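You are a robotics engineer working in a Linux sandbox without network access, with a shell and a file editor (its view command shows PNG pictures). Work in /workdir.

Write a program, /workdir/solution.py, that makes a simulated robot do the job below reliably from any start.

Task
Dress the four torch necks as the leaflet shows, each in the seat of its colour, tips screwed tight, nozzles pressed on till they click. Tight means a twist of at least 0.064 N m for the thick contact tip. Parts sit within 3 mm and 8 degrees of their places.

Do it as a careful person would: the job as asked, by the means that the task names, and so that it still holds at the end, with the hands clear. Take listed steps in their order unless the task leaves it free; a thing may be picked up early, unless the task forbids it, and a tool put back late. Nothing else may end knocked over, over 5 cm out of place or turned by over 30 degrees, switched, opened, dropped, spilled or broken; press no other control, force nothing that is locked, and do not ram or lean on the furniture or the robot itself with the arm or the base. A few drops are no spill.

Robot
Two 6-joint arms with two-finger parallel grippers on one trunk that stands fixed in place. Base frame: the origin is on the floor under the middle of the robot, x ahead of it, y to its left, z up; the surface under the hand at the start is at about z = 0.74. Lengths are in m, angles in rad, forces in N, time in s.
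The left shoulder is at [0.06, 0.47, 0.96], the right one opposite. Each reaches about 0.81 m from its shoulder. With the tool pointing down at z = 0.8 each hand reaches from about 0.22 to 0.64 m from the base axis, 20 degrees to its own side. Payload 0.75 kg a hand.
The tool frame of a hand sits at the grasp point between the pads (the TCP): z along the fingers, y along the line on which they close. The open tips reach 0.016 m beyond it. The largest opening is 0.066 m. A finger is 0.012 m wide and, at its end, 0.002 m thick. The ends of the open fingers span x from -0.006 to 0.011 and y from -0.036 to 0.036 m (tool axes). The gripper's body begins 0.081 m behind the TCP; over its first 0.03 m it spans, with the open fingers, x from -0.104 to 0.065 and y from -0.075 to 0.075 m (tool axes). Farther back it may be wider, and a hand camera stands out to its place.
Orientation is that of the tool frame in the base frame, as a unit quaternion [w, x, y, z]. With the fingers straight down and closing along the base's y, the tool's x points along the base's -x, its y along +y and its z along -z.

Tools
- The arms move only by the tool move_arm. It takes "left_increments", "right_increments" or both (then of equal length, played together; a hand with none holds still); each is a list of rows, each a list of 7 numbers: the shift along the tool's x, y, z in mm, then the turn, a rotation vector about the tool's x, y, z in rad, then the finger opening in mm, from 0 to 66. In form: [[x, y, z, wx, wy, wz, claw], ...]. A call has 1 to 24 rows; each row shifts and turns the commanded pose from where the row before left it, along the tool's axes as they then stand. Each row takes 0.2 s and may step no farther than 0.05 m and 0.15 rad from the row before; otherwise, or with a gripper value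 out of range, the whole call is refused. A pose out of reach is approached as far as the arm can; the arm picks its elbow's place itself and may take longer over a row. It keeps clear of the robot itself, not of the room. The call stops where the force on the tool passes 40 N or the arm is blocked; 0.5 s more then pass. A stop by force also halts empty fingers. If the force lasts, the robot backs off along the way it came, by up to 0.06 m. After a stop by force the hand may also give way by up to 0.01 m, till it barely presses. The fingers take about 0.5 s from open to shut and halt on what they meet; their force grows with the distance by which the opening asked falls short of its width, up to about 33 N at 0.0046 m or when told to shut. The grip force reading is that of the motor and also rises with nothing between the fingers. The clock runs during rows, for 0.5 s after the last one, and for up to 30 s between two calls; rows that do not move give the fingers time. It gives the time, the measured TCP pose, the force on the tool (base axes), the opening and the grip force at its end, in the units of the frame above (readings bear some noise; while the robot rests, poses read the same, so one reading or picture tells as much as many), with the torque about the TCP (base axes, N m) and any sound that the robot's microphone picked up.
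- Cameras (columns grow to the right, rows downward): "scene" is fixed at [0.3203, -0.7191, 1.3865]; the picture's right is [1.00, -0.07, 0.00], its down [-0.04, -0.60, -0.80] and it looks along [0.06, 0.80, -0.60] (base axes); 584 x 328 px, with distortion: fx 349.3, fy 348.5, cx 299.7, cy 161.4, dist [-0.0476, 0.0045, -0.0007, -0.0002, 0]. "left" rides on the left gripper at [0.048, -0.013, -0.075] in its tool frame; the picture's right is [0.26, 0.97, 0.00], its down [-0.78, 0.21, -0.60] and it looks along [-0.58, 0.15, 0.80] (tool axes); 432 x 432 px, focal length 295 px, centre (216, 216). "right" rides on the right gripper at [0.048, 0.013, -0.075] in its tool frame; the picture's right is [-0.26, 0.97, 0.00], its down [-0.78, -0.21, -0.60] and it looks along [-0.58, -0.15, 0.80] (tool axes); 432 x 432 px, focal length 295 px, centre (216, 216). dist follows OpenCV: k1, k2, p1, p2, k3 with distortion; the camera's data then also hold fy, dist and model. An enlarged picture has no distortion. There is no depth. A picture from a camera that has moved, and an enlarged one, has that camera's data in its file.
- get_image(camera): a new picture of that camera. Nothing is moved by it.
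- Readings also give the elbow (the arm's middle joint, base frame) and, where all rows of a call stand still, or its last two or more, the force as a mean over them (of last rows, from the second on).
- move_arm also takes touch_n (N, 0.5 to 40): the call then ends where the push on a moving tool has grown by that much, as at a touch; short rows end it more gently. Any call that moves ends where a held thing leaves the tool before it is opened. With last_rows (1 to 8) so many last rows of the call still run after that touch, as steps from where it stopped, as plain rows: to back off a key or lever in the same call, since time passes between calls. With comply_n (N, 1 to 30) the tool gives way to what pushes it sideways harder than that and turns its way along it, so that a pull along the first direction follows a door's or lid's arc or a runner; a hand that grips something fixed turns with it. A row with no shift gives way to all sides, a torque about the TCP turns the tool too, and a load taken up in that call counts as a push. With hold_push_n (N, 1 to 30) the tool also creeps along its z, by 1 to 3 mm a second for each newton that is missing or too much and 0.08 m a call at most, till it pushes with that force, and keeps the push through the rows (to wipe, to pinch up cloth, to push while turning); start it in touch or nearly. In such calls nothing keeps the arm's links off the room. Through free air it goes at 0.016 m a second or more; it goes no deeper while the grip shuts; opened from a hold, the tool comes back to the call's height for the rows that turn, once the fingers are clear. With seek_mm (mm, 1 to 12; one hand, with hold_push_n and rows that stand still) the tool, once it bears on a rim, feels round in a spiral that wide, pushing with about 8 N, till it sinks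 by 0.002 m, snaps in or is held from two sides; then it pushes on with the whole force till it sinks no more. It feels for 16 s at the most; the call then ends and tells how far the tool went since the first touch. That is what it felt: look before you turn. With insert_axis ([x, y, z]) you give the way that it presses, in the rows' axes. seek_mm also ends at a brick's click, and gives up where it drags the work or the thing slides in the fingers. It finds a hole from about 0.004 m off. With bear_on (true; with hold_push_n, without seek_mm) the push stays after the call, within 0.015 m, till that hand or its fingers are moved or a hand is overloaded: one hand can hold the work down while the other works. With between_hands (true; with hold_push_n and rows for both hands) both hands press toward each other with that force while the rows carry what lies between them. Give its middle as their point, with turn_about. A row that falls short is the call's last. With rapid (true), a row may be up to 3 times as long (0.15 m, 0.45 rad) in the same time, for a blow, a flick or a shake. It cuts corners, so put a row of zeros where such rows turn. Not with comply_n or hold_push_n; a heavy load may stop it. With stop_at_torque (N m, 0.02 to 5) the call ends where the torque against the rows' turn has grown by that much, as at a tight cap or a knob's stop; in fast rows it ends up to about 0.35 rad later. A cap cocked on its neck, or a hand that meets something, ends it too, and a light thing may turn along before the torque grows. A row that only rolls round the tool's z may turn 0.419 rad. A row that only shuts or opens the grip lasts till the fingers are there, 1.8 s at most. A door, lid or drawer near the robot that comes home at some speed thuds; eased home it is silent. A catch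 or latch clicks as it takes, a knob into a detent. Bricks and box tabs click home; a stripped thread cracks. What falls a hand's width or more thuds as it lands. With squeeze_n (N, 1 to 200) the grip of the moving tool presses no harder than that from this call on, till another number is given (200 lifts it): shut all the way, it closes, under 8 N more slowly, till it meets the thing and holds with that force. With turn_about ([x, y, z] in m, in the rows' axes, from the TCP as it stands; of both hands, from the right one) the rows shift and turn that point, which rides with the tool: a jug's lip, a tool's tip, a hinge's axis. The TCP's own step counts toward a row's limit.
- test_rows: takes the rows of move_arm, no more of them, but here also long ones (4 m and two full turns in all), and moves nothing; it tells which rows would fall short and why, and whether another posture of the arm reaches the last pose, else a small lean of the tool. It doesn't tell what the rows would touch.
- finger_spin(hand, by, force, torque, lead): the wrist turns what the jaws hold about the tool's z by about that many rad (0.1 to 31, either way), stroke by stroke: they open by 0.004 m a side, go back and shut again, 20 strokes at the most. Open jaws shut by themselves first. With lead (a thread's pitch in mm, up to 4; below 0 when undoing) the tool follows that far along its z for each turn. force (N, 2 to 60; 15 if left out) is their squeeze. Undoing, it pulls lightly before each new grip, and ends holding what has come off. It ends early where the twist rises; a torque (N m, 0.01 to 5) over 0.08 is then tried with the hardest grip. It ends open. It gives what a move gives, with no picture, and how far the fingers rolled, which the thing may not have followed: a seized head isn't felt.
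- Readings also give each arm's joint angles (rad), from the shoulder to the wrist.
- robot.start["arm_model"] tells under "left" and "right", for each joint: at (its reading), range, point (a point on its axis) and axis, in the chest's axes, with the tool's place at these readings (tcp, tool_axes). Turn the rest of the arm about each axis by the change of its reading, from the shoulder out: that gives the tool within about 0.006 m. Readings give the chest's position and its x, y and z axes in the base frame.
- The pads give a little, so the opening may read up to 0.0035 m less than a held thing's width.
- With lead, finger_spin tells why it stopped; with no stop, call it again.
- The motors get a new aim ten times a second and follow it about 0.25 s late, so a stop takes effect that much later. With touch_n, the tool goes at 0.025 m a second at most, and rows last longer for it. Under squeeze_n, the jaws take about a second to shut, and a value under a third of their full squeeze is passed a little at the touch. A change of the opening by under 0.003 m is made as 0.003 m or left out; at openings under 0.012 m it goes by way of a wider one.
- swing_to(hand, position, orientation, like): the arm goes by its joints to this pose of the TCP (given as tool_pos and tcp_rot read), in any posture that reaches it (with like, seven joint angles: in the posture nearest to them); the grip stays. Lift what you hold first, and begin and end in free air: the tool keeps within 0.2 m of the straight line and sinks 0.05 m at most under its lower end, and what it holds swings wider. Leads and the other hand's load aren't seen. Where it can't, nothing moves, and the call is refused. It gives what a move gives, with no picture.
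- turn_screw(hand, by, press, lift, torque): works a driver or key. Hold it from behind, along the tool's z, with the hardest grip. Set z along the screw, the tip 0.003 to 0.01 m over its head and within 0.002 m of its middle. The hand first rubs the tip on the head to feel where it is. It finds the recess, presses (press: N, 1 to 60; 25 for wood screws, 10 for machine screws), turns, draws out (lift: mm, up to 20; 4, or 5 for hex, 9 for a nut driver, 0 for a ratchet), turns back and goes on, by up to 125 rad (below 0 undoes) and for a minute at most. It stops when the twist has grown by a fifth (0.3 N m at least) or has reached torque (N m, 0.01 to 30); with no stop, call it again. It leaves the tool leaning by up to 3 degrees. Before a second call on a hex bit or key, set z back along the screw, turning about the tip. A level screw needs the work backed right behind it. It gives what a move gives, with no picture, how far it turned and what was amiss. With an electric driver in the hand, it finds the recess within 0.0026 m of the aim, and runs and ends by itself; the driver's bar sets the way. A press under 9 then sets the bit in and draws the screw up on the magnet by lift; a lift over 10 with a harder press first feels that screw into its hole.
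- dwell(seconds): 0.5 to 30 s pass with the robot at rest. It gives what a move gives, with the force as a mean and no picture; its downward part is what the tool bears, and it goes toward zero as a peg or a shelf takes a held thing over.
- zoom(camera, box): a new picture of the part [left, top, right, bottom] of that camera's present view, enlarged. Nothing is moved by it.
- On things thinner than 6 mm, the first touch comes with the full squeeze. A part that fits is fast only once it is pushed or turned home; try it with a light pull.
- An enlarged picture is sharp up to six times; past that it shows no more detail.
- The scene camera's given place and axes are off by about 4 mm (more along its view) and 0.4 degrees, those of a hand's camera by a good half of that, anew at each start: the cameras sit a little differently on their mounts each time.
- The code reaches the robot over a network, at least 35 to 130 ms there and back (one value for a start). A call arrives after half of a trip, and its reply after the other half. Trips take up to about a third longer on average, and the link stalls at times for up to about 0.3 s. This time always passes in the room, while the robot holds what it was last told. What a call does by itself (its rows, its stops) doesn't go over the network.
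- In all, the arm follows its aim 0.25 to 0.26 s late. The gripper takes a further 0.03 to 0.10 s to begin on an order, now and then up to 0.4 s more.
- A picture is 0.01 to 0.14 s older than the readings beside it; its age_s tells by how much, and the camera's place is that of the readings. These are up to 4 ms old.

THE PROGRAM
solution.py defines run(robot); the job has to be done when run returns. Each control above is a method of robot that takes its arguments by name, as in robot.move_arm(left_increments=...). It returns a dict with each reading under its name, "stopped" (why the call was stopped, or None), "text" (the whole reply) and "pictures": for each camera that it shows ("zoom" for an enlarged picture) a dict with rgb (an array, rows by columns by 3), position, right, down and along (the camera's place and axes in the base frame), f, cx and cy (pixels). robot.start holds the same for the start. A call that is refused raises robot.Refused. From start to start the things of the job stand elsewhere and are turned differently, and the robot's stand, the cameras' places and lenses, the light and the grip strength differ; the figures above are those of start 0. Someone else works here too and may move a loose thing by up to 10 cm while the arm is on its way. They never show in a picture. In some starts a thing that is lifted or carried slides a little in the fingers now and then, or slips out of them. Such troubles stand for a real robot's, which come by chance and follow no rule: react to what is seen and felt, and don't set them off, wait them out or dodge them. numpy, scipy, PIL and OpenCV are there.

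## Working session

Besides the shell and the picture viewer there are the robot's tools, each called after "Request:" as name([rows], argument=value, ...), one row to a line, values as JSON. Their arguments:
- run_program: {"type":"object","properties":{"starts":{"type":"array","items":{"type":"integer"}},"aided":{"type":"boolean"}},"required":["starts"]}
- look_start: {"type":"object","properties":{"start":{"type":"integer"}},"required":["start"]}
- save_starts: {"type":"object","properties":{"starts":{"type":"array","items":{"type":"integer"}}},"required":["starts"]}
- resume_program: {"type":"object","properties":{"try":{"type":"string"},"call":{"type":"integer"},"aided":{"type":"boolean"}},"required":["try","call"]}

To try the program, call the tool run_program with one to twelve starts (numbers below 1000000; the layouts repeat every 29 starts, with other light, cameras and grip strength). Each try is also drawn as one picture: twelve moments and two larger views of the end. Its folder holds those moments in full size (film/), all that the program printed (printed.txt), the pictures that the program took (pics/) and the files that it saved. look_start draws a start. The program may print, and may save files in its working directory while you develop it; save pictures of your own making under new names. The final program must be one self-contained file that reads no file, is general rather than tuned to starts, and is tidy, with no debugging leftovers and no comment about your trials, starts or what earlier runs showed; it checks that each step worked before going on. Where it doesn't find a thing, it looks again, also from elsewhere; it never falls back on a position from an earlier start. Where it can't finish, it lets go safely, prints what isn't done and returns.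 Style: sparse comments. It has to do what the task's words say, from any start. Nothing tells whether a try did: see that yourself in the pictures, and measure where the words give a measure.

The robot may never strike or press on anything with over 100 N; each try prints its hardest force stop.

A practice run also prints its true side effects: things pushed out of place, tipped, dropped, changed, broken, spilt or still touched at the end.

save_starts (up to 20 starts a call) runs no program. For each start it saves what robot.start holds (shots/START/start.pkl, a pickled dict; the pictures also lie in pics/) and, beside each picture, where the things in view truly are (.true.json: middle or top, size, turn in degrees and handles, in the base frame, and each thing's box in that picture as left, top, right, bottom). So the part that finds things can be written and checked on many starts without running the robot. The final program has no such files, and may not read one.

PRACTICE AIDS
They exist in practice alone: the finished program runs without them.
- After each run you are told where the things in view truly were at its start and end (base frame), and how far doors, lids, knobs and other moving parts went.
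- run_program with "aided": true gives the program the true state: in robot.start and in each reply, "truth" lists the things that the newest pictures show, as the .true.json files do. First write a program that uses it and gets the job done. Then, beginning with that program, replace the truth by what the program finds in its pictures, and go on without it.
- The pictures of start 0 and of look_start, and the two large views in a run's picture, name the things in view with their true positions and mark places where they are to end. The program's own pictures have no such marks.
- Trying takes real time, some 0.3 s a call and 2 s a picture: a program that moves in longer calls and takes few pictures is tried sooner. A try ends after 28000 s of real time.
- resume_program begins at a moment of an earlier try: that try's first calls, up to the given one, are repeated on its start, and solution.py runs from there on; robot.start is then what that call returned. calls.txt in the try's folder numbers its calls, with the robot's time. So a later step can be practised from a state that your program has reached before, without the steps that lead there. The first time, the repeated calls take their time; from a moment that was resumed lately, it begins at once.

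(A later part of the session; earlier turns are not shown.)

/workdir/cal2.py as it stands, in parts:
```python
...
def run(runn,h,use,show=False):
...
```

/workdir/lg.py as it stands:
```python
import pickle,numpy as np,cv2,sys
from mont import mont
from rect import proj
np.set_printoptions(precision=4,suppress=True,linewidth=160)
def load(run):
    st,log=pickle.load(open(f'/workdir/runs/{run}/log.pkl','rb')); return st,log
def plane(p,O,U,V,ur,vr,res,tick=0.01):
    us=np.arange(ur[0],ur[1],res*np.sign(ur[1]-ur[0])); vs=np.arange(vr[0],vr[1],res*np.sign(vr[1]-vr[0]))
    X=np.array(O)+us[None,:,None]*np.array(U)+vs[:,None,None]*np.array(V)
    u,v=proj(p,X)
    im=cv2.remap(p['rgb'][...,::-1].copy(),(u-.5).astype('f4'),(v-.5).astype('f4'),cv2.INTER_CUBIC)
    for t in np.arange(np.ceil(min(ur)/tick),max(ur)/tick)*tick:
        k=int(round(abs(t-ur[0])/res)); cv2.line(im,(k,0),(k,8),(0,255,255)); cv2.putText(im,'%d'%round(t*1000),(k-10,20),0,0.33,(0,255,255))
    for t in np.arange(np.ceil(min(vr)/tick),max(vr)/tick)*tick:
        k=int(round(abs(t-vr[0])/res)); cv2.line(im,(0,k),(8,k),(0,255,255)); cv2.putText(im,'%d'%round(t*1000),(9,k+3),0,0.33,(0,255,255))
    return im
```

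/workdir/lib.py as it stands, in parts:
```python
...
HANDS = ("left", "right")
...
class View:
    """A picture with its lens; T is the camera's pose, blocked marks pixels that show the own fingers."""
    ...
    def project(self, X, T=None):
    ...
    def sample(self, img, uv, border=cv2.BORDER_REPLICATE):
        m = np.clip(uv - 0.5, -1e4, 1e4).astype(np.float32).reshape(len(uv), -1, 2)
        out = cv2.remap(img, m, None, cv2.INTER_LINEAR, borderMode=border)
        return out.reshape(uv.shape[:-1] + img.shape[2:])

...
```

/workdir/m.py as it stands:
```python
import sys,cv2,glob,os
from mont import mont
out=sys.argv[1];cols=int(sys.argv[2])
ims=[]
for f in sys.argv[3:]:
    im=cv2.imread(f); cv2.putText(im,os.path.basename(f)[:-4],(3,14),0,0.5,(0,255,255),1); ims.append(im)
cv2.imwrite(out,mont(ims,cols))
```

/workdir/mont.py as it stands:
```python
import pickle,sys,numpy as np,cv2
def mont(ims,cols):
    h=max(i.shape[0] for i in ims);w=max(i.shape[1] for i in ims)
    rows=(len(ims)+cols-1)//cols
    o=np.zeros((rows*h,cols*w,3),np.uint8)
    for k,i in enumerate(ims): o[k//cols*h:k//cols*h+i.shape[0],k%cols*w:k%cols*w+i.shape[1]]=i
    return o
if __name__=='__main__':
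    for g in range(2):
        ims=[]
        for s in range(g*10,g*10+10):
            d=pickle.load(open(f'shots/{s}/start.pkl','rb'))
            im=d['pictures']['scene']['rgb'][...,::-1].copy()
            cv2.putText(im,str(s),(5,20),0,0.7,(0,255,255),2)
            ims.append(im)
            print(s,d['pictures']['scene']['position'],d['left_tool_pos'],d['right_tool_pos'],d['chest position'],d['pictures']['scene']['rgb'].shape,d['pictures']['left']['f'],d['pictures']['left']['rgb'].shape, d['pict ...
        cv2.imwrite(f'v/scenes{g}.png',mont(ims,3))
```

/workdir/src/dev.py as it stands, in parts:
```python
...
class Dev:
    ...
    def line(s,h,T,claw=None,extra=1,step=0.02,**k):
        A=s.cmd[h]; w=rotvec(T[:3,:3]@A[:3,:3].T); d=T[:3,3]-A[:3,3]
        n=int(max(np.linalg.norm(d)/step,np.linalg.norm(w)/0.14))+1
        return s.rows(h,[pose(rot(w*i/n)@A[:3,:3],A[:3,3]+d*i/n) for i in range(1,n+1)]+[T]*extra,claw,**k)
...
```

View /workdir/v/a.png

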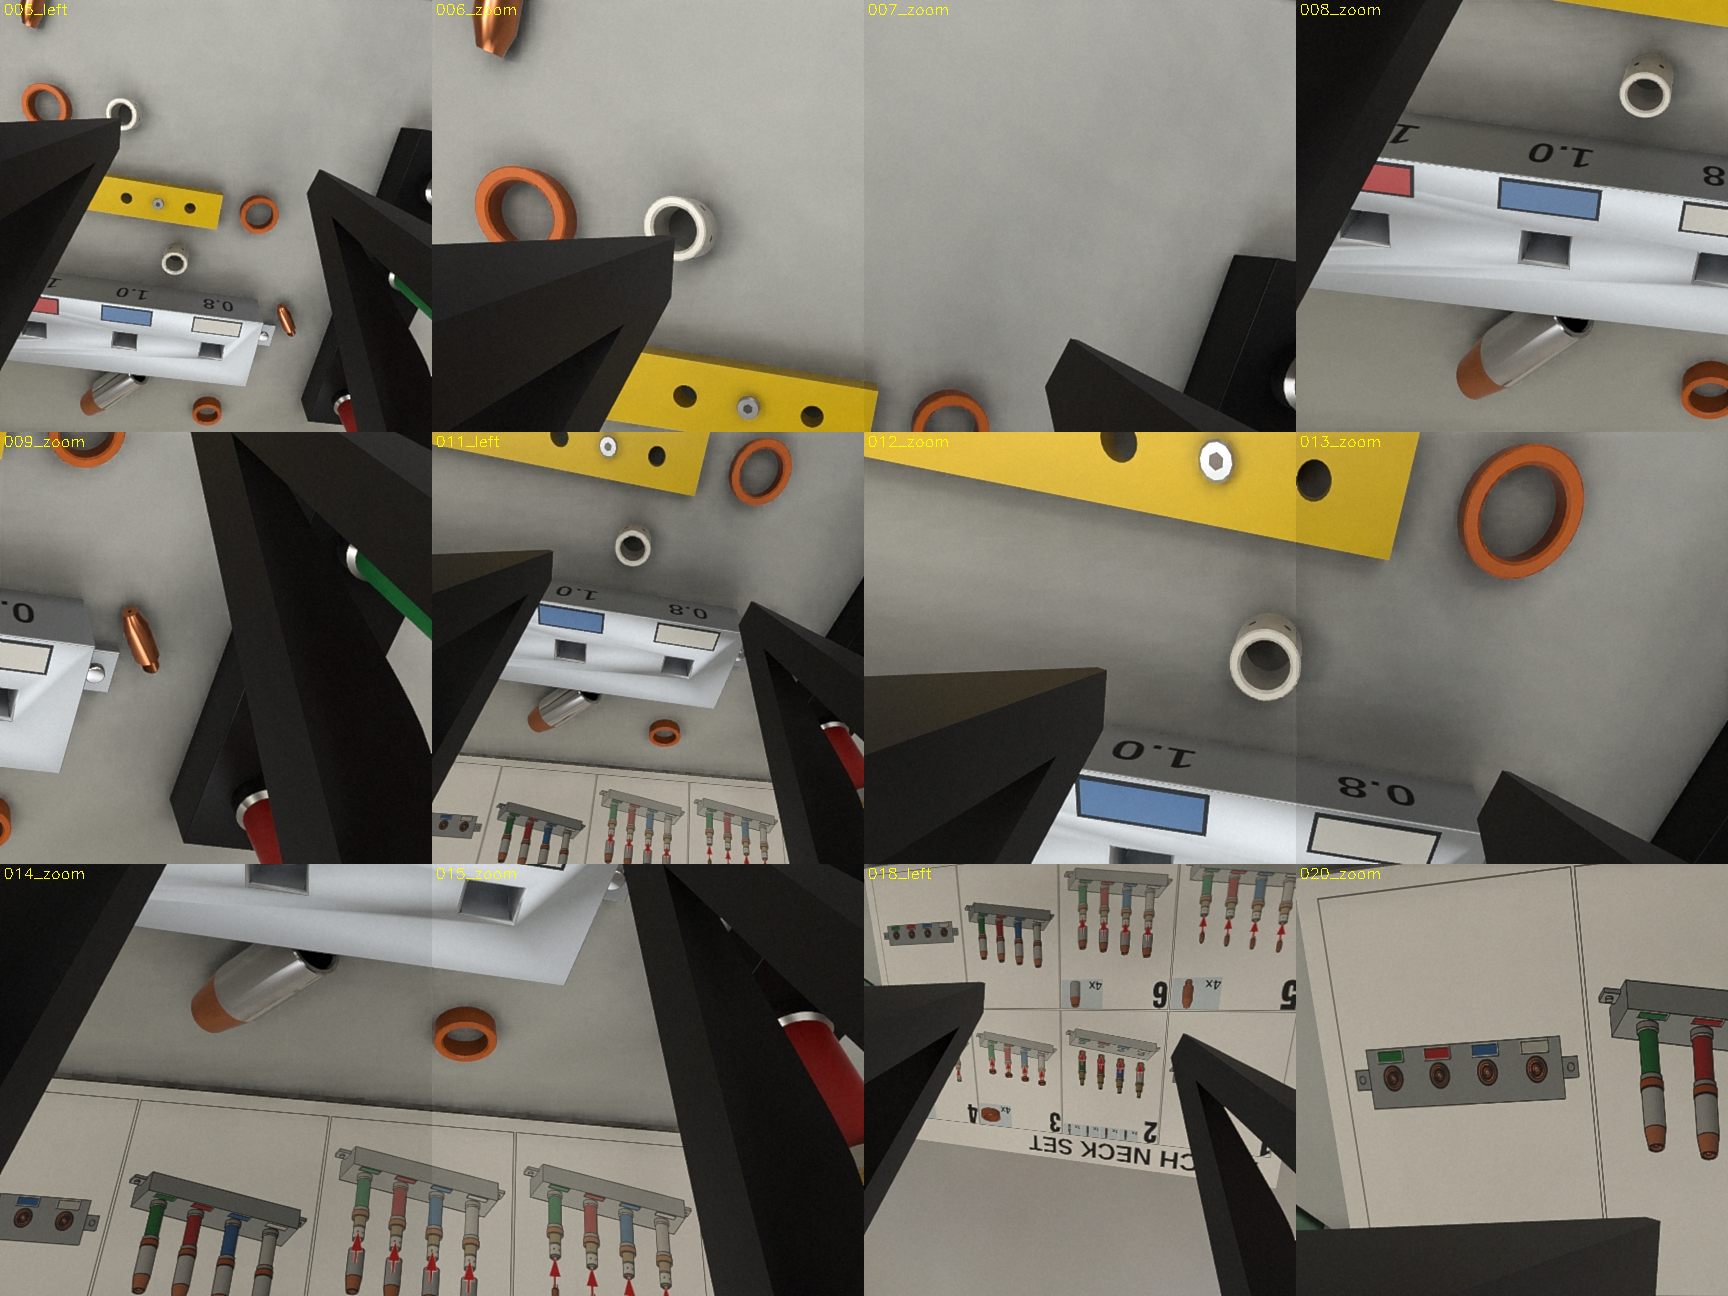

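View /workdir/v/b.png

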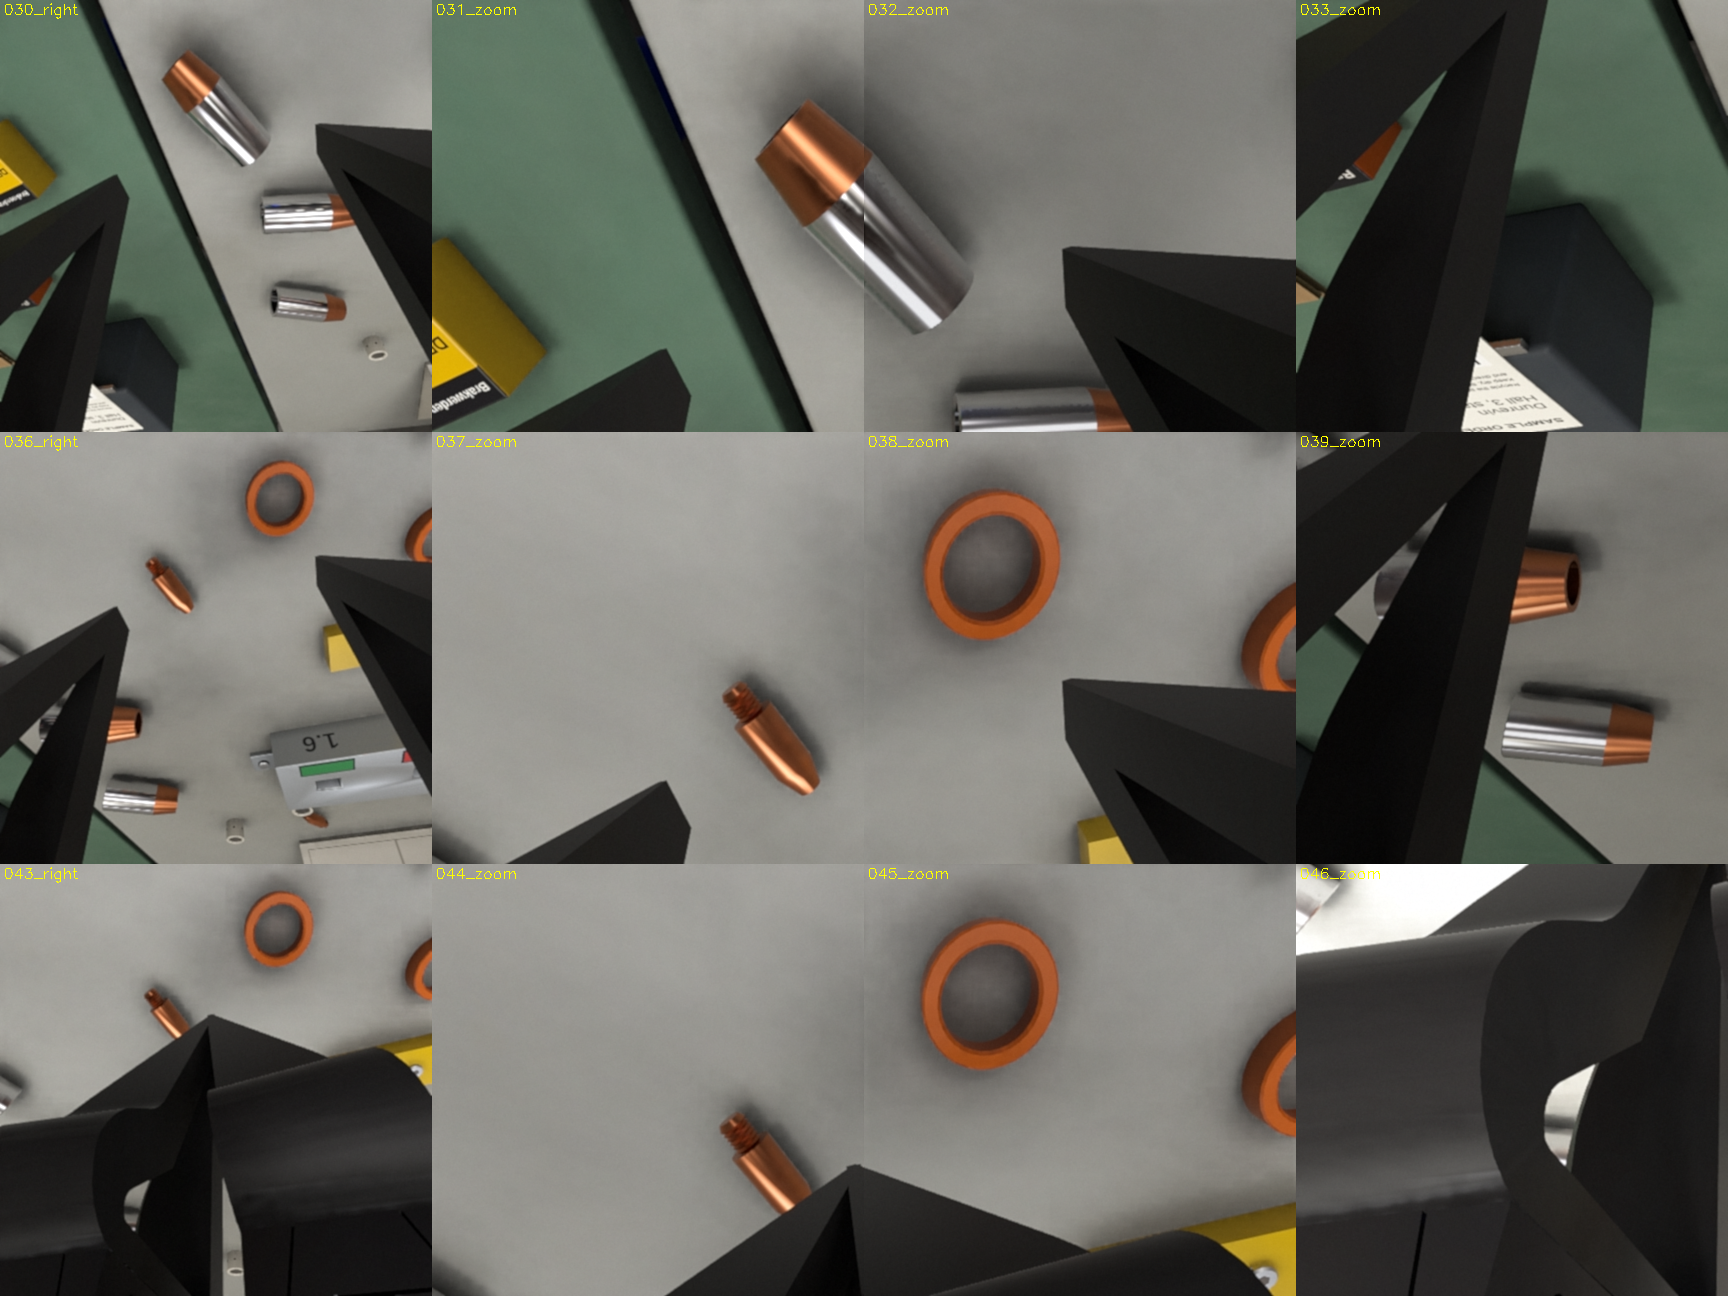

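```bash
cd /workdir; python - <<'E'
from lg import *
from lib import *
st,log=load('008_start0')
for n,k,r,l in log[:4]:
    print(n,list(k),{a:(b if a not in('pictures','truth','text') else '..') for a,b in r.items()}); print(r['text'][:900])
    if r.get('pictures'): print({a:b for a,b in list(r['pictures'].values())[0].items() if a!='rgb'})
for s in range(20):
    st=pickle.load(open(f'shots/{s}/start.pkl','rb'))
    import json
    th=json.load(open(f'shots/{s}/pics/000_scene.true.json'))['things']
    nk=[t for t in th if 'neck' in t['name']]
    base={'blue':.36,'green':.43,'white':.5,'red':.57}
    t=nk[0]; off=np.array(t['centre'][:2])-[base[t['name'].split()[0]],.265]
    D=sorted([(round(min(np.hypot(t['centre'][0]-.06,t['centre'][1]-y) for y in(.47,-.47)),2),t['name'].split()[-1]) for t in th if 'neck' not in t['name']])[-3:]
    P=np.array([t['centre'][:2] for t in th])
    print(s,off.round(3),D,P.min(0),P.max(0),st['pictures']['scene']['position'],st['chest position'])
E
```

```text
move_arm ['left_increments'] {'stopped': None, 'text': '..', 'clock': 2.8, 'left_tool_pos': [0.4998, 0.549, 1.1165], 'left_tcp_rot': [0.477, -0.001, 0.879, -0.008], 'left_ft_force': [5.3, 0.9, 2.1], 'left_wrist_torque': [-0.02, 0.07, -0.01], 'left_opening': 0.0661, 'left_grip_force': 0.0, 'left_joint angles': [-0.29, -0.239, 0.0, 1.944, 0.527, 0.525, -0.62], 'left_elbow': [0.048, 0.4659, 1.2661], 'right_tool_pos': [0.2773, -0.0803, 1.056], 'right_tcp_rot': [-0.006, -0.003, 1.0, -0.011], 'right_ft_force': [-1.1, -1.8, -1.1], 'right_wrist_torque': [0.02, -0.02, 0.02], 'right_opening': 0.0661, 'right_grip_force': 0.1, 'right_joint angles': [1.063, 0.326, 0.0, 1.143, 0.0, 1.696, 1.056], 'right_elbow': [0.134, -0.337, 1.225], "left joints allow a turn about the tool's z of": [2.443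, -3.665], 'chest position': [0.0001, 0.0, 0.9597], 'chest axes': [[1.0, 0.0, 0.0], [0.0, 1.0, 0.0], [0.0, 0.0, 1.0]], 'pictures': '..'}
clock: 2.8
left_tool_pos: [0.4998, 0.549, 1.1165]
left_tcp_rot: [0.477, -0.001, 0.879, -0.008]
left_ft_force: [5.3, 0.9, 2.1]
left_wrist_torque: [-0.02, 0.07, -0.01]
left_opening: 0.0661
left_grip_force: 0.0
left_joint angles: [-0.29, -0.239, 0.0, 1.944, 0.527, 0.525, -0.62]
left_elbow: [0.048, 0.4659, 1.2661]
right_tool_pos: [0.2773, -0.0803, 1.056]
right_tcp_rot: [-0.006, -0.003, 1.0, -0.011]
right_ft_force: [-1.1, -1.8, -1.1]
right_wrist_torque: [0.02, -0.02, 0.02]
right_opening: 0.0661
right_grip_force: 0.1
right_joint angles: [1.063, 0.326, 0.0, 1.143, 0.0, 1.696, 1.056]
right_elbow: [0.134, -0.337, 1.225]
left joints allow a turn about the tool's z of: [2.443, -3.665]
chest position: [0.0001, 0.0, 0.9597]
chest axes: [[1.0, 0.0, 0.0], [0.0, 1.0, 0.0], [0.0, 0.0, 1.0]]
move_arm ['left_increments'] {'stopped': None, 'text': '..', 'clock': 4.1, 'left_tool_pos': [0.4997, 0.5491, 1.1165], 'left_tcp_rot': [0.478, -0.002, 0.878, -0.008], 'left_ft_force': [4.6, 0.2, 2.2], 'left_mean force': [4.99, 0.7, 1.93], 'left_wrist_torque': [-0.04, 0.1, -0.05], 'left_opening': 0.0661, 'left_grip_force': 0.0, 'left_joint angles': [-0.291, -0.239, 0.0, 1.944, 0.529, 0.524, -0.62], 'left_elbow': [0.047, 0.4659, 1.2661], 'right_tool_pos': [0.2773, -0.0803, 1.056], 'right_tcp_rot': [-0.006, -0.003, 1.0, -0.011], 'right_ft_force': [-1.1, -1.2, -1.4], 'right_mean force': [-0.97, -1.85, -0.76], 'right_wrist_torque': [0.03, -0.05, 0.02], 'right_opening': 0.0661, 'right_grip_force': 0.0, 'right_joint angles': [1.063, 0.326, 0.0, 1.143, 0.0, 1.696, 1.056], 'right_elbow': [0.134, -0.337, 1.225], "left joints allow a turn about the tool's z of": [2.443, -3.665],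 'chest position': [0.0001, 0.0, 0.9597], 'chest axes': [[1.0, 0.0, 0.0], [0.0, 1.0, 0.0], [0.0, 0.0, 1.0]], 'pictures': '..'}
clock: 4.1
left_tool_pos: [0.4997, 0.5491, 1.1165]
left_tcp_rot: [0.478, -0.002, 0.878, -0.008]
left_ft_force: [4.6, 0.2, 2.2]
left_mean force: [4.99, 0.7, 1.93]
left_wrist_torque: [-0.04, 0.1, -0.05]
left_opening: 0.0661
left_grip_force: 0.0
left_joint angles: [-0.291, -0.239, 0.0, 1.944, 0.529, 0.524, -0.62]
left_elbow: [0.047, 0.4659, 1.2661]
right_tool_pos: [0.2773, -0.0803, 1.056]
right_tcp_rot: [-0.006, -0.003, 1.0, -0.011]
right_ft_force: [-1.1, -1.2, -1.4]
right_mean force: [-0.97, -1.85, -0.76]
right_wrist_torque: [0.03, -0.05, 0.02]
right_opening: 0.0661
right_grip_force: 0.0
right_joint angles: [1.063, 0.326, 0.0, 1.143, 0.0, 1.696, 1.056]
right_elbow: [0.134, -0.337, 1.225]
left joints allow a turn about the tool's z of: [2.443, -3.665]
chest position: [0.0001, 0.0, 0.9597]
chest axes: [[1.0, 0.0, 0.0], [0.0, 1.0, 0.0], [0.0, 0.0, 1.0]]
get_image ['camera'] {'stopped': None, 'text': '..', 'taken': '', 'pictures': '..'}
taken
{'position': array([0.4113, 0.5365, 1.1173]), 'right': array([-0.1366,  0.9633, -0.2312]), 'down': array([-0.0765,  0.2224,  0.9719]), 'along': array([0.9877, 0.1504, 0.0434]), 'f': 295.3, 'cx': 216.0, 'cy': 216.0, 'age_s': 0.017}
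zoom ['camera', 'box'] {'stopped': None, 'text': '..', '2.00 times; it has an f, cx and cy of its own': '', 'pictures': '..'}
2.00 times; it has an f, cx and cy of its own
{'position': array([0.4113, 0.5365, 1.1173]), 'right': array([-0.1366,  0.9633, -0.2312]), 'down': array([-0.0765,  0.2224,  0.9719]), 'along': array([0.9877, 0.1504, 0.0434]), 'f': 590.5, 'cx': 216.0, 'cy': 252.0, 'age_s': 0.033}
0 [0. 0.] [(np.float64(0.65), 'diffuser'), (np.float64(0.66), 'ring'), (np.float64(0.69), 'tip')] [ 0.291 -0.29 ] [0.647 0.265] [ 0.3203 -0.7191  1.3865] [0.0001, 0.0, 0.9597]
1 [ 0.   -0.05] [(np.float64(0.67), 'diffuser'), (np.float64(0.68), 'ring'), (np.float64(0.7), 'ring')] [ 0.277 -0.351] [0.697 0.285] [0.2125 1.0295 1.6019] [0.0, -0.0, 0.9601]
2 [-0.05  0.  ] [(np.float64(0.57), 'tip'), (np.float64(0.58), 'ring'), (np.float64(0.66), 'nozzle')] [ 0.265 -0.311] [0.595 0.282] [0.3222 0.7015 1.3573] [0.0, -0.0001, 0.96]
3 [0. 0.] [(np.float64(0.62), 'diffuser'), (np.float64(0.63), 'nozzle'), (np.float64(0.67), 'ring')] [ 0.291 -0.291] [0.64  0.345] [ 0.3197 -0.6591  1.4647] [-0.0001, 0.0001, 0.96]
4 [-0.05 -0.15] [(np.float64(0.59), 'tip'), (np.float64(0.62), 'diffuser'), (np.float64(0.64), 'ring')] [ 0.261 -0.439] [0.654 0.115] [0.184  0.1019 1.7502] [-0.0, -0.0001, 0.9598]
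5 [-0.05  0.1 ] [(np.float64(0.61), 'diffuser'), (np.float64(0.65), 'tip'), (np.float64(0.67), 'nozzle')] [ 0.247 -0.098] [0.588 0.365] [0.2011 0.1431 1.754 ] [-0.0, -0.0, 0.9599]
6 [0.  0.1] [(np.float64(0.68), 'ring'), (np.float64(0.7), 'diffuser'), (np.float64(0.71), 'tip')] [ 0.295 -0.174] [0.633 0.468] [-0.2198  1.3348  1.8298] [-0.0001, -0.0001, 0.9601]
7 [0. 0.] [(np.float64(0.66), 'nozzle'), (np.float64(0.71), 'diffuser'), (np.float64(0.71), 'nozzle')] [ 0.297 -0.266] [0.737 0.265] [ 0.1224 -0.7102  1.4134] [-0.0, -0.0002, 0.9598]
8 [0.   0.05] [(np.float64(0.63), 'ring'), (np.float64(0.66), 'ring'), (np.float64(0.67), 'diffuser')] [ 0.28 -0.18] [0.594 0.437] [-0.008   0.4878  1.6838] [-0.0001, 0.0, 0.96]
9 [ 0.  -0.2] [(np.float64(0.56), 'diffuser'), (np.float64(0.58), 'ring'), (np.float64(0.62), 'diffuser')] [ 0.316 -0.483] [0.598 0.156] [ 0.2358 -0.7063  1.5604] [-0.0, 0.0001, 0.96]
10 [-0.05  0.1 ] [(np.float64(0.57), 'ring'), (np.float64(0.61), 'diffuser'), (np.float64(0.67), 'nozzle')] [ 0.267 -0.187] [0.606 0.425] [0.0548 0.0176 1.784 ] [0.0, -0.0001, 0.96]
11 [ 0.  -0.2] [(np.float64(0.6), 'diffuser'), (np.float64(0.65), 'diffuser'), (np.float64(0.69), 'ring')] [ 0.285 -0.482] [0.642 0.065] [ 0.0926 -1.0961  1.7078] [-0.0, -0.0003, 0.96]
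12 [0. 0.] [(np.float64(0.53), 'nozzle'), (np.float64(0.61), 'diffuser'), (np.float64(0.66), 'diffuser')] [ 0.29  -0.289] [0.594 0.265] [0.1224 0.6965 1.3749] [-0.0001, 0.0001, 0.96]
13 [0. 0.] [(np.float64(0.62), 'nozzle'), (np.float64(0.68), 'ring'), (np.float64(0.72), 'diffuser')] [ 0.296 -0.232] [0.62  0.383] [-0.1063  0.0708  2.0605] [-0.0, 0.0001, 0.96]
14 [-0.05  0.05] [(np.float64(0.58), 'tip'), (np.float64(0.62), 'diffuser'), (np.float64(0.66), 'diffuser')] [ 0.287 -0.253] [0.612 0.37 ] [0.1621 0.793  1.8664] [0.0001, -0.0001, 0.96]
15 [0. 0.] [(np.float64(0.65), 'ring'), (np.float64(0.66), 'diffuser'), (np.float64(0.66), 'diffuser')] [ 0.295 -0.277] [0.629 0.265] [ 0.2043 -0.719   1.344 ] [-0.0002, -0.0001, 0.9602]
16 [-0.05  0.05] [(np.float64(0.54), 'ring'), (np.float64(0.59), 'tip'), (np.float64(0.66), 'nozzle')] [ 0.282 -0.22 ] [0.553 0.315] [0.1065 0.6301 1.5217] [0.0002, -0.0, 0.96]
17 [-0.05 -0.15] [(np.float64(0.62), 'diffuser'), (np.float64(0.62), 'tip'), (np.float64(0.65), 'ring')] [ 0.289 -0.467] [0.676 0.212] [0.1788 0.6267 1.3854] [-0.0, -0.0001, 0.9601]
18 [ 0.  -0.2] [(np.float64(0.59), 'diffuser'), (np.float64(0.61), 'diffuser'), (np.float64(0.62), 'ring')] [ 0.302 -0.412] [0.636 0.065] [ 0.1435 -0.6542  1.5187] [-0.0, 0.0001, 0.9599]
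19 [-0.05 -0.15] [(np.float64(0.58), 'tip'), (np.float64(0.63), 'tip'), (np.float64(0.64), 'ring')] [ 0.267 -0.4  ] [0.618 0.115] [ 0.1839 -0.2543  1.7294] [-0.0001, 0.0, 0.9599]
```

```bash
cd /workdir; ls runs/007_start0/pics | grep zoom.png; P=runs/007_start0/pics; python m.py v/a.png 3 $(ls $P/*zoom.png) $(ls runs/007_start2/pics/*zoom.png | tail -4|head -3)
```

```text
005_zoom.png
006_zoom.png
007_zoom.png
008_zoom.png
009_zoom.png
200_zoom.png
201_zoom.png
203_zoom.png
204_zoom.png
```

View /workdir/v/a.png

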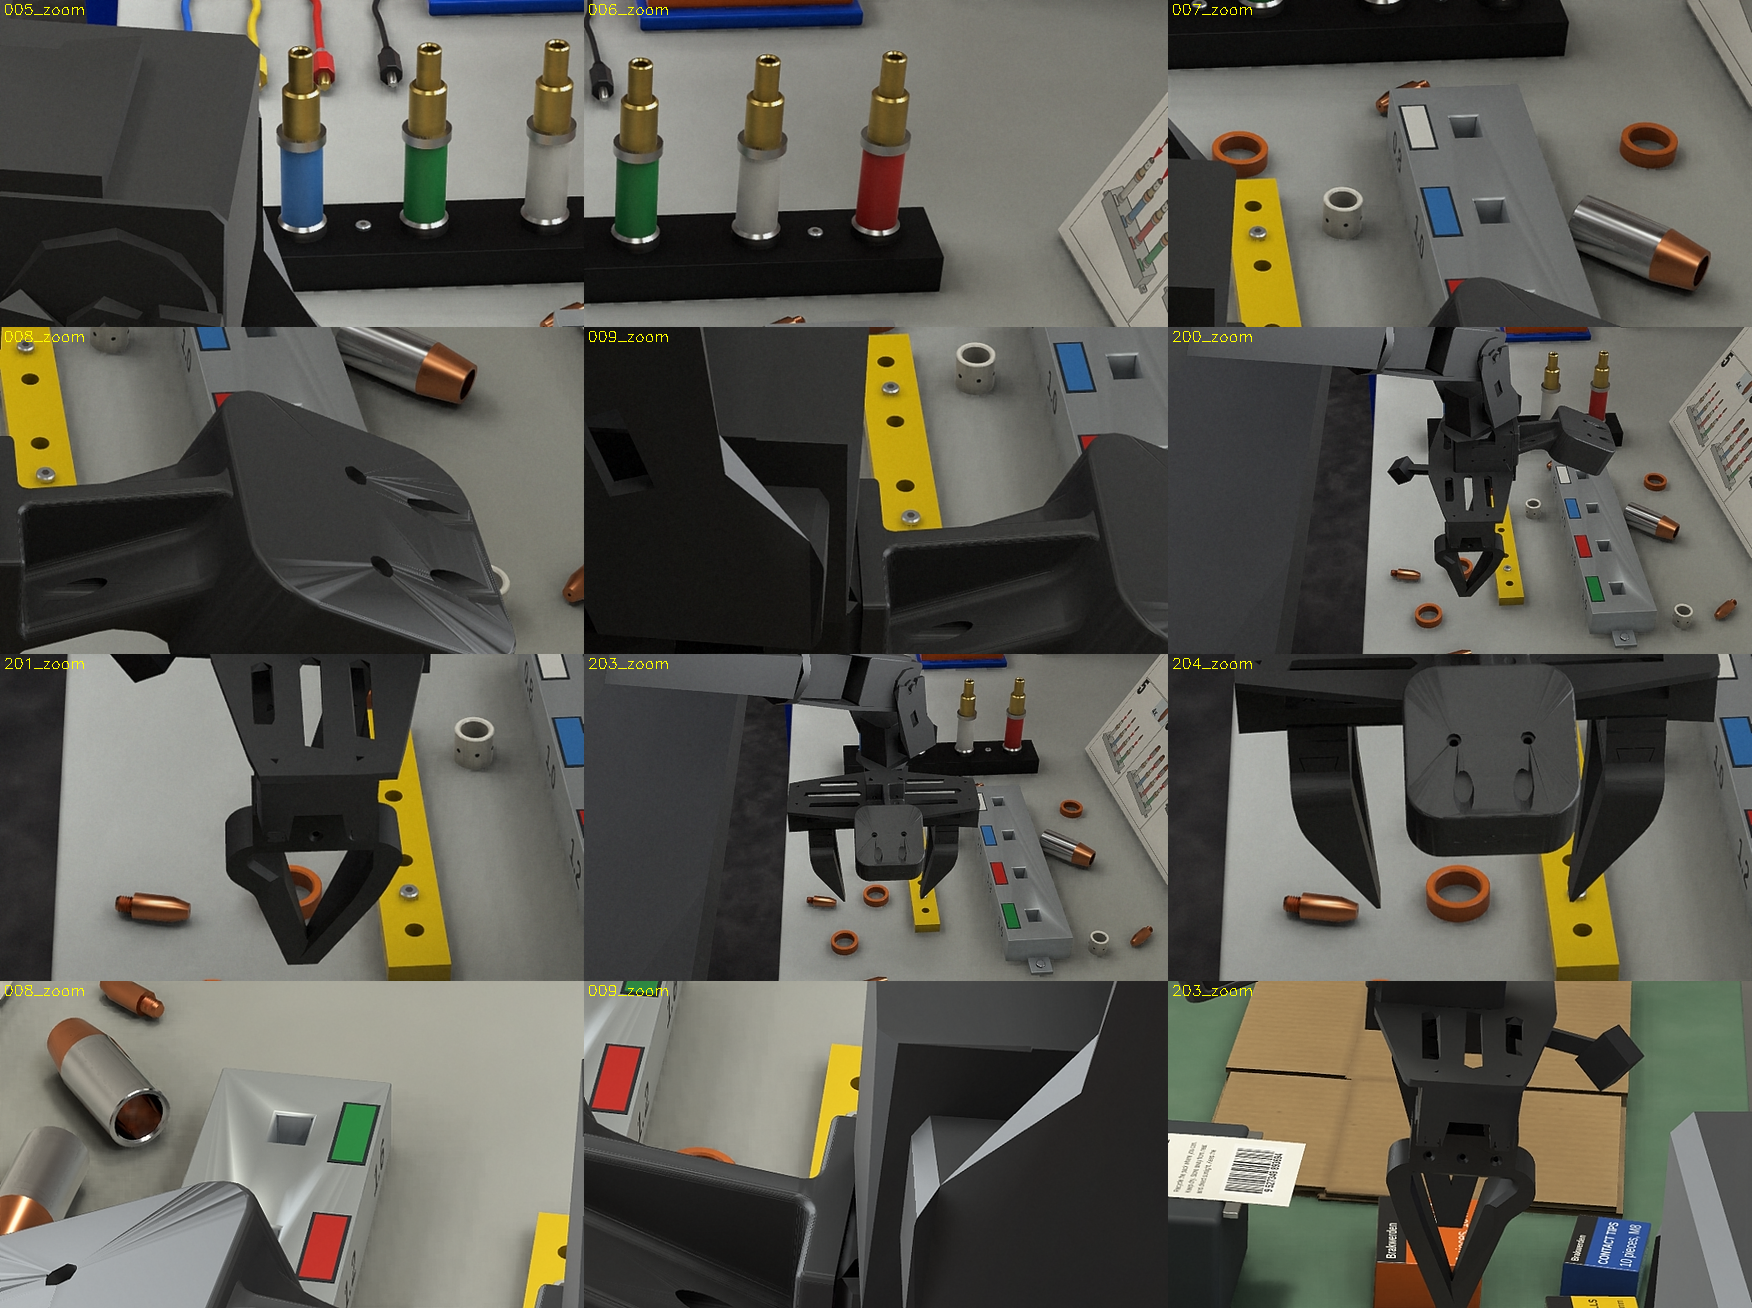

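```bash
cd /workdir; sed -i 's/^F0=.*/F0=dict(zt=.016,xa=.008,xb=-.002,y0=.0003,xc=-.022,yc=.006,ox=.0088,oy=.0035,px=.016,py=.0176)/' fing.py; python fing.py
```

```text
0 0.49686337121204716 6.952991351390974
1 0.28243154940579696 4.532601212570483
2 0.1746073981903974 1.1060971011149678
3 0.13279660689185493 0.39228413583113336
4 0.09568093174042833 0.27714694156893055
5 0.08486064007163752 0.20351785849664522
6 0.0716640055109877 0.14208097818458912
7 0.0725315130397971 0.13402105413382218
{'zt': 16.08, 'xa': 18.29, 'xb': -1.22, 'y0': 0.02, 'xc': -21.08, 'yc': 5.41, 'ox': 8.93, 'oy': 3.39, 'px': 15.98, 'py': 17.47}
left [-0.2232  0.2087  0.3733 -0.4285 -0.2621 -0.2186] [1.9286 0.9511 2.5416 2.0199 1.5739 2.2674]
 true pos [ 47.3021 -12.5227 -74.4341] [1.9798 1.1613 2.4594]
 given pos [ 47.5253 -12.7314 -74.8074] [0.4778 0.442  0.1548]
right [ 0.2255  0.1753 -0.3508  0.5303  0.2674  1.0276] [1.519  1.0419 2.6969 2.1081 1.5918 1.7029]
 true pos [ 47.6735  12.691  -74.3715] [1.4873 1.2296 2.653 ]
 given pos [ 47.4481  12.5158 -74.0206] [0.5131 0.3895 0.2544]
left 0 [-1.7086  0.2532  0.9348 -1.343  -3.2906  0.0545]
right 0 [-0.2953 -0.5109  1.1455 -1.0965 -0.2574  1.057 ]
left 2 [ 1.5969  0.8341  0.7842 -0.3151  0.2062 -5.799 ]
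right 2 [ 0.5102 -0.5251 -2.3807  4.0877  3.065  -2.3797]
left 9 [ 0.8445 -0.6241 -0.7779 -0.5175  0.4137  0.9683]
right 9 [ 0.4892 -0.5624  0.7793  0.6538  2.2596  4.9449]
```

View /workdir/v/a.png

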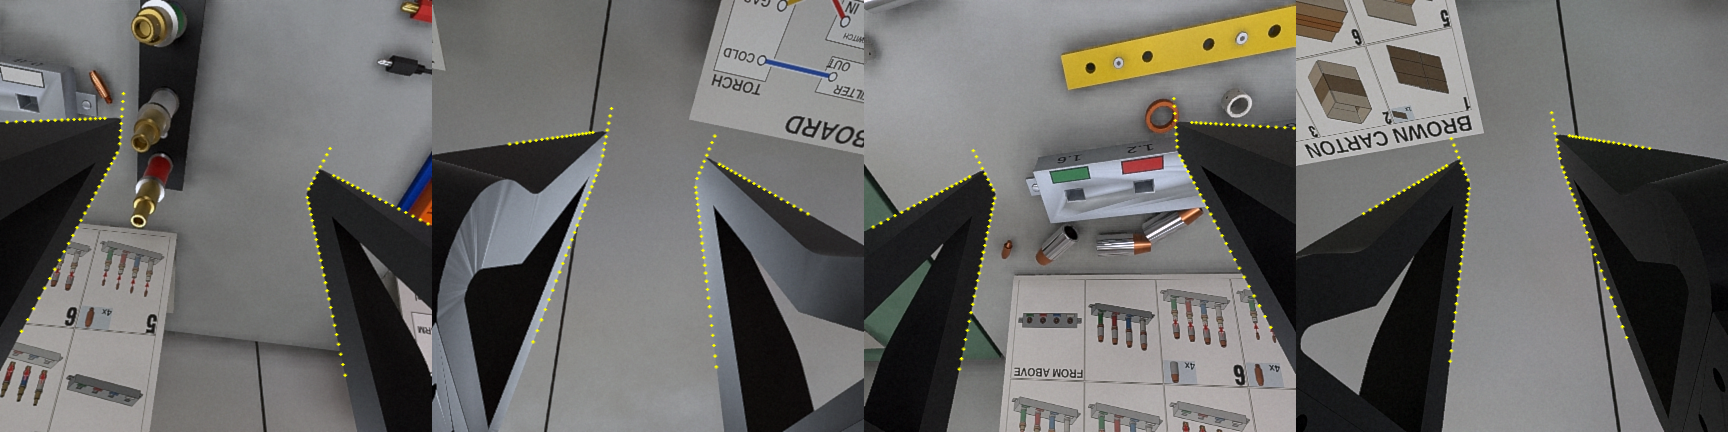

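```bash
cd /workdir; python - <<'E'
from cal2 import *
for r in ('007_start0','007_start2','007_start9'):
  for h in HANDS:
    print(r,h,run(r,h,['dq','tool','base','sag'],True))
E
```

```text
{'dq': [6.0, -5.0, -2.5, -25.2, -14.7, 48.6], 'tool': [-2.2, -0.6, 0.6, -1.5, -3.3, 48.6], 'base': [-4.9, 1.8, -2.0, -0.6, 1.7, 1.0], 'sag': [0.0, -0.0, -0.6, -3.1, 0.3, -13.1]}
007_start0 left 0.91mm 0.17deg chi 0.5
{'dq': [4.4, -6.0, 5.5, -14.0, 11.3, 19.7], 'tool': [-1.1, -0.0, 1.4, 1.8, -3.2, 19.7], 'base': [1.5, 0.1, -3.0, 0.1, -2.7, 0.7], 'sag': [-0.0, 0.3, -1.7, 5.1, 3.3, 28.9]}
007_start0 right 1.81mm 0.34deg chi 1.1
{'dq': [-11.9, 0.8, -4.0, 59.0, -18.2, 9.7], 'tool': [0.8, 1.0, 0.1, 0.5, -2.8, 9.7], 'base': [-6.9, -4.7, -2.7, 5.6, -3.4, -1.9], 'sag': [-0.0, 0.1, -1.4, -4.6, -1.1, -16.9]}
007_start2 left 1.06mm 0.20deg chi 0.5
{'dq': [16.9, -4.9, 1.7, -63.5, 25.1, -16.7], 'tool': [-0.1, 0.1, -2.8, 3.8, -0.5, -16.7], 'base': [3.4, 3.4, -2.2, -8.0, -1.2, 2.7], 'sag': [0.0, 0.1, -1.1, -1.6, -2.3, 18.1]}
007_start2 right 1.25mm 0.23deg chi 0.7
{'dq': [-18.3, 4.1, -2.3, 59.8, -15.1, 23.2], 'tool': [1.1, -1.3, -1.8, -2.5, 1.0, 23.2], 'base': [-5.8, -2.0, -1.7, 6.6, -7.1, -2.9], 'sag': [-0.0, 0.1, -1.5, -3.3, -2.0, -16.1]}
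007_start9 left 0.94mm 0.15deg chi 0.4
{'dq': [9.5, -12.1, 4.9, -33.3, -13.8, -9.6], 'tool': [0.6, -1.0, 0.1, 2.3, 2.8, -9.6], 'base': [-3.9, 1.0, -2.8, -3.1, 6.1, 1.5], 'sag': [-0.0, 0.2, -1.8, -4.3, -3.9, -7.5]}
007_start9 right 1.23mm 0.23deg chi 0.8
```

```bash
cd /workdir; python - <<'E'
from lg import *
from lib import *
import json
ims=[]
base={'blue':.36,'green':.43,'white':.5,'red':.57}
for s in (0,1,4,5,6,7,8,9,10,13,14,17,18,19,16):
    st=pickle.load(open(f'shots/{s}/start.pkl','rb'))
    th=json.load(open(f'shots/{s}/pics/000_scene.true.json'))['things']
    t=[t for t in th if 'neck' in t['name']][0]; off=np.array(t['centre'][:2])-[base[t['name'].split()[0]],.265]
    v=View(st['pictures']['scene'])
    xs=np.arange(0.95,0.15,-0.002); ys=np.arange(0.65,-0.55,-0.002)
    X=np.stack(np.broadcast_arrays(xs[:,None]+off[0],ys[None]+off[1],0.74),-1)
    im=np.clip(v.sample(v.rgb,v.project(X),cv2.BORDER_CONSTANT),0,255).astype('u1')[...,::-1].copy()
    for x in (0.3,0.5,0.65,0.7): cv2.line(im,(0,int((0.95-x)/.002)),(30,int((0.95-x)/.002)),(0,255,255))
    for y in np.arange(-.5,.61,.1): cv2.line(im,(int((.65-y)/.002),385),(int((.65-y)/.002),400),(0,255,255))
    cv2.putText(im,str(s),(5,20),0,0.7,(0,255,255),2); ims.append(im)
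cv2.imwrite('v/a.png',mont(ims,3))
E
```

```text
(no output)
```

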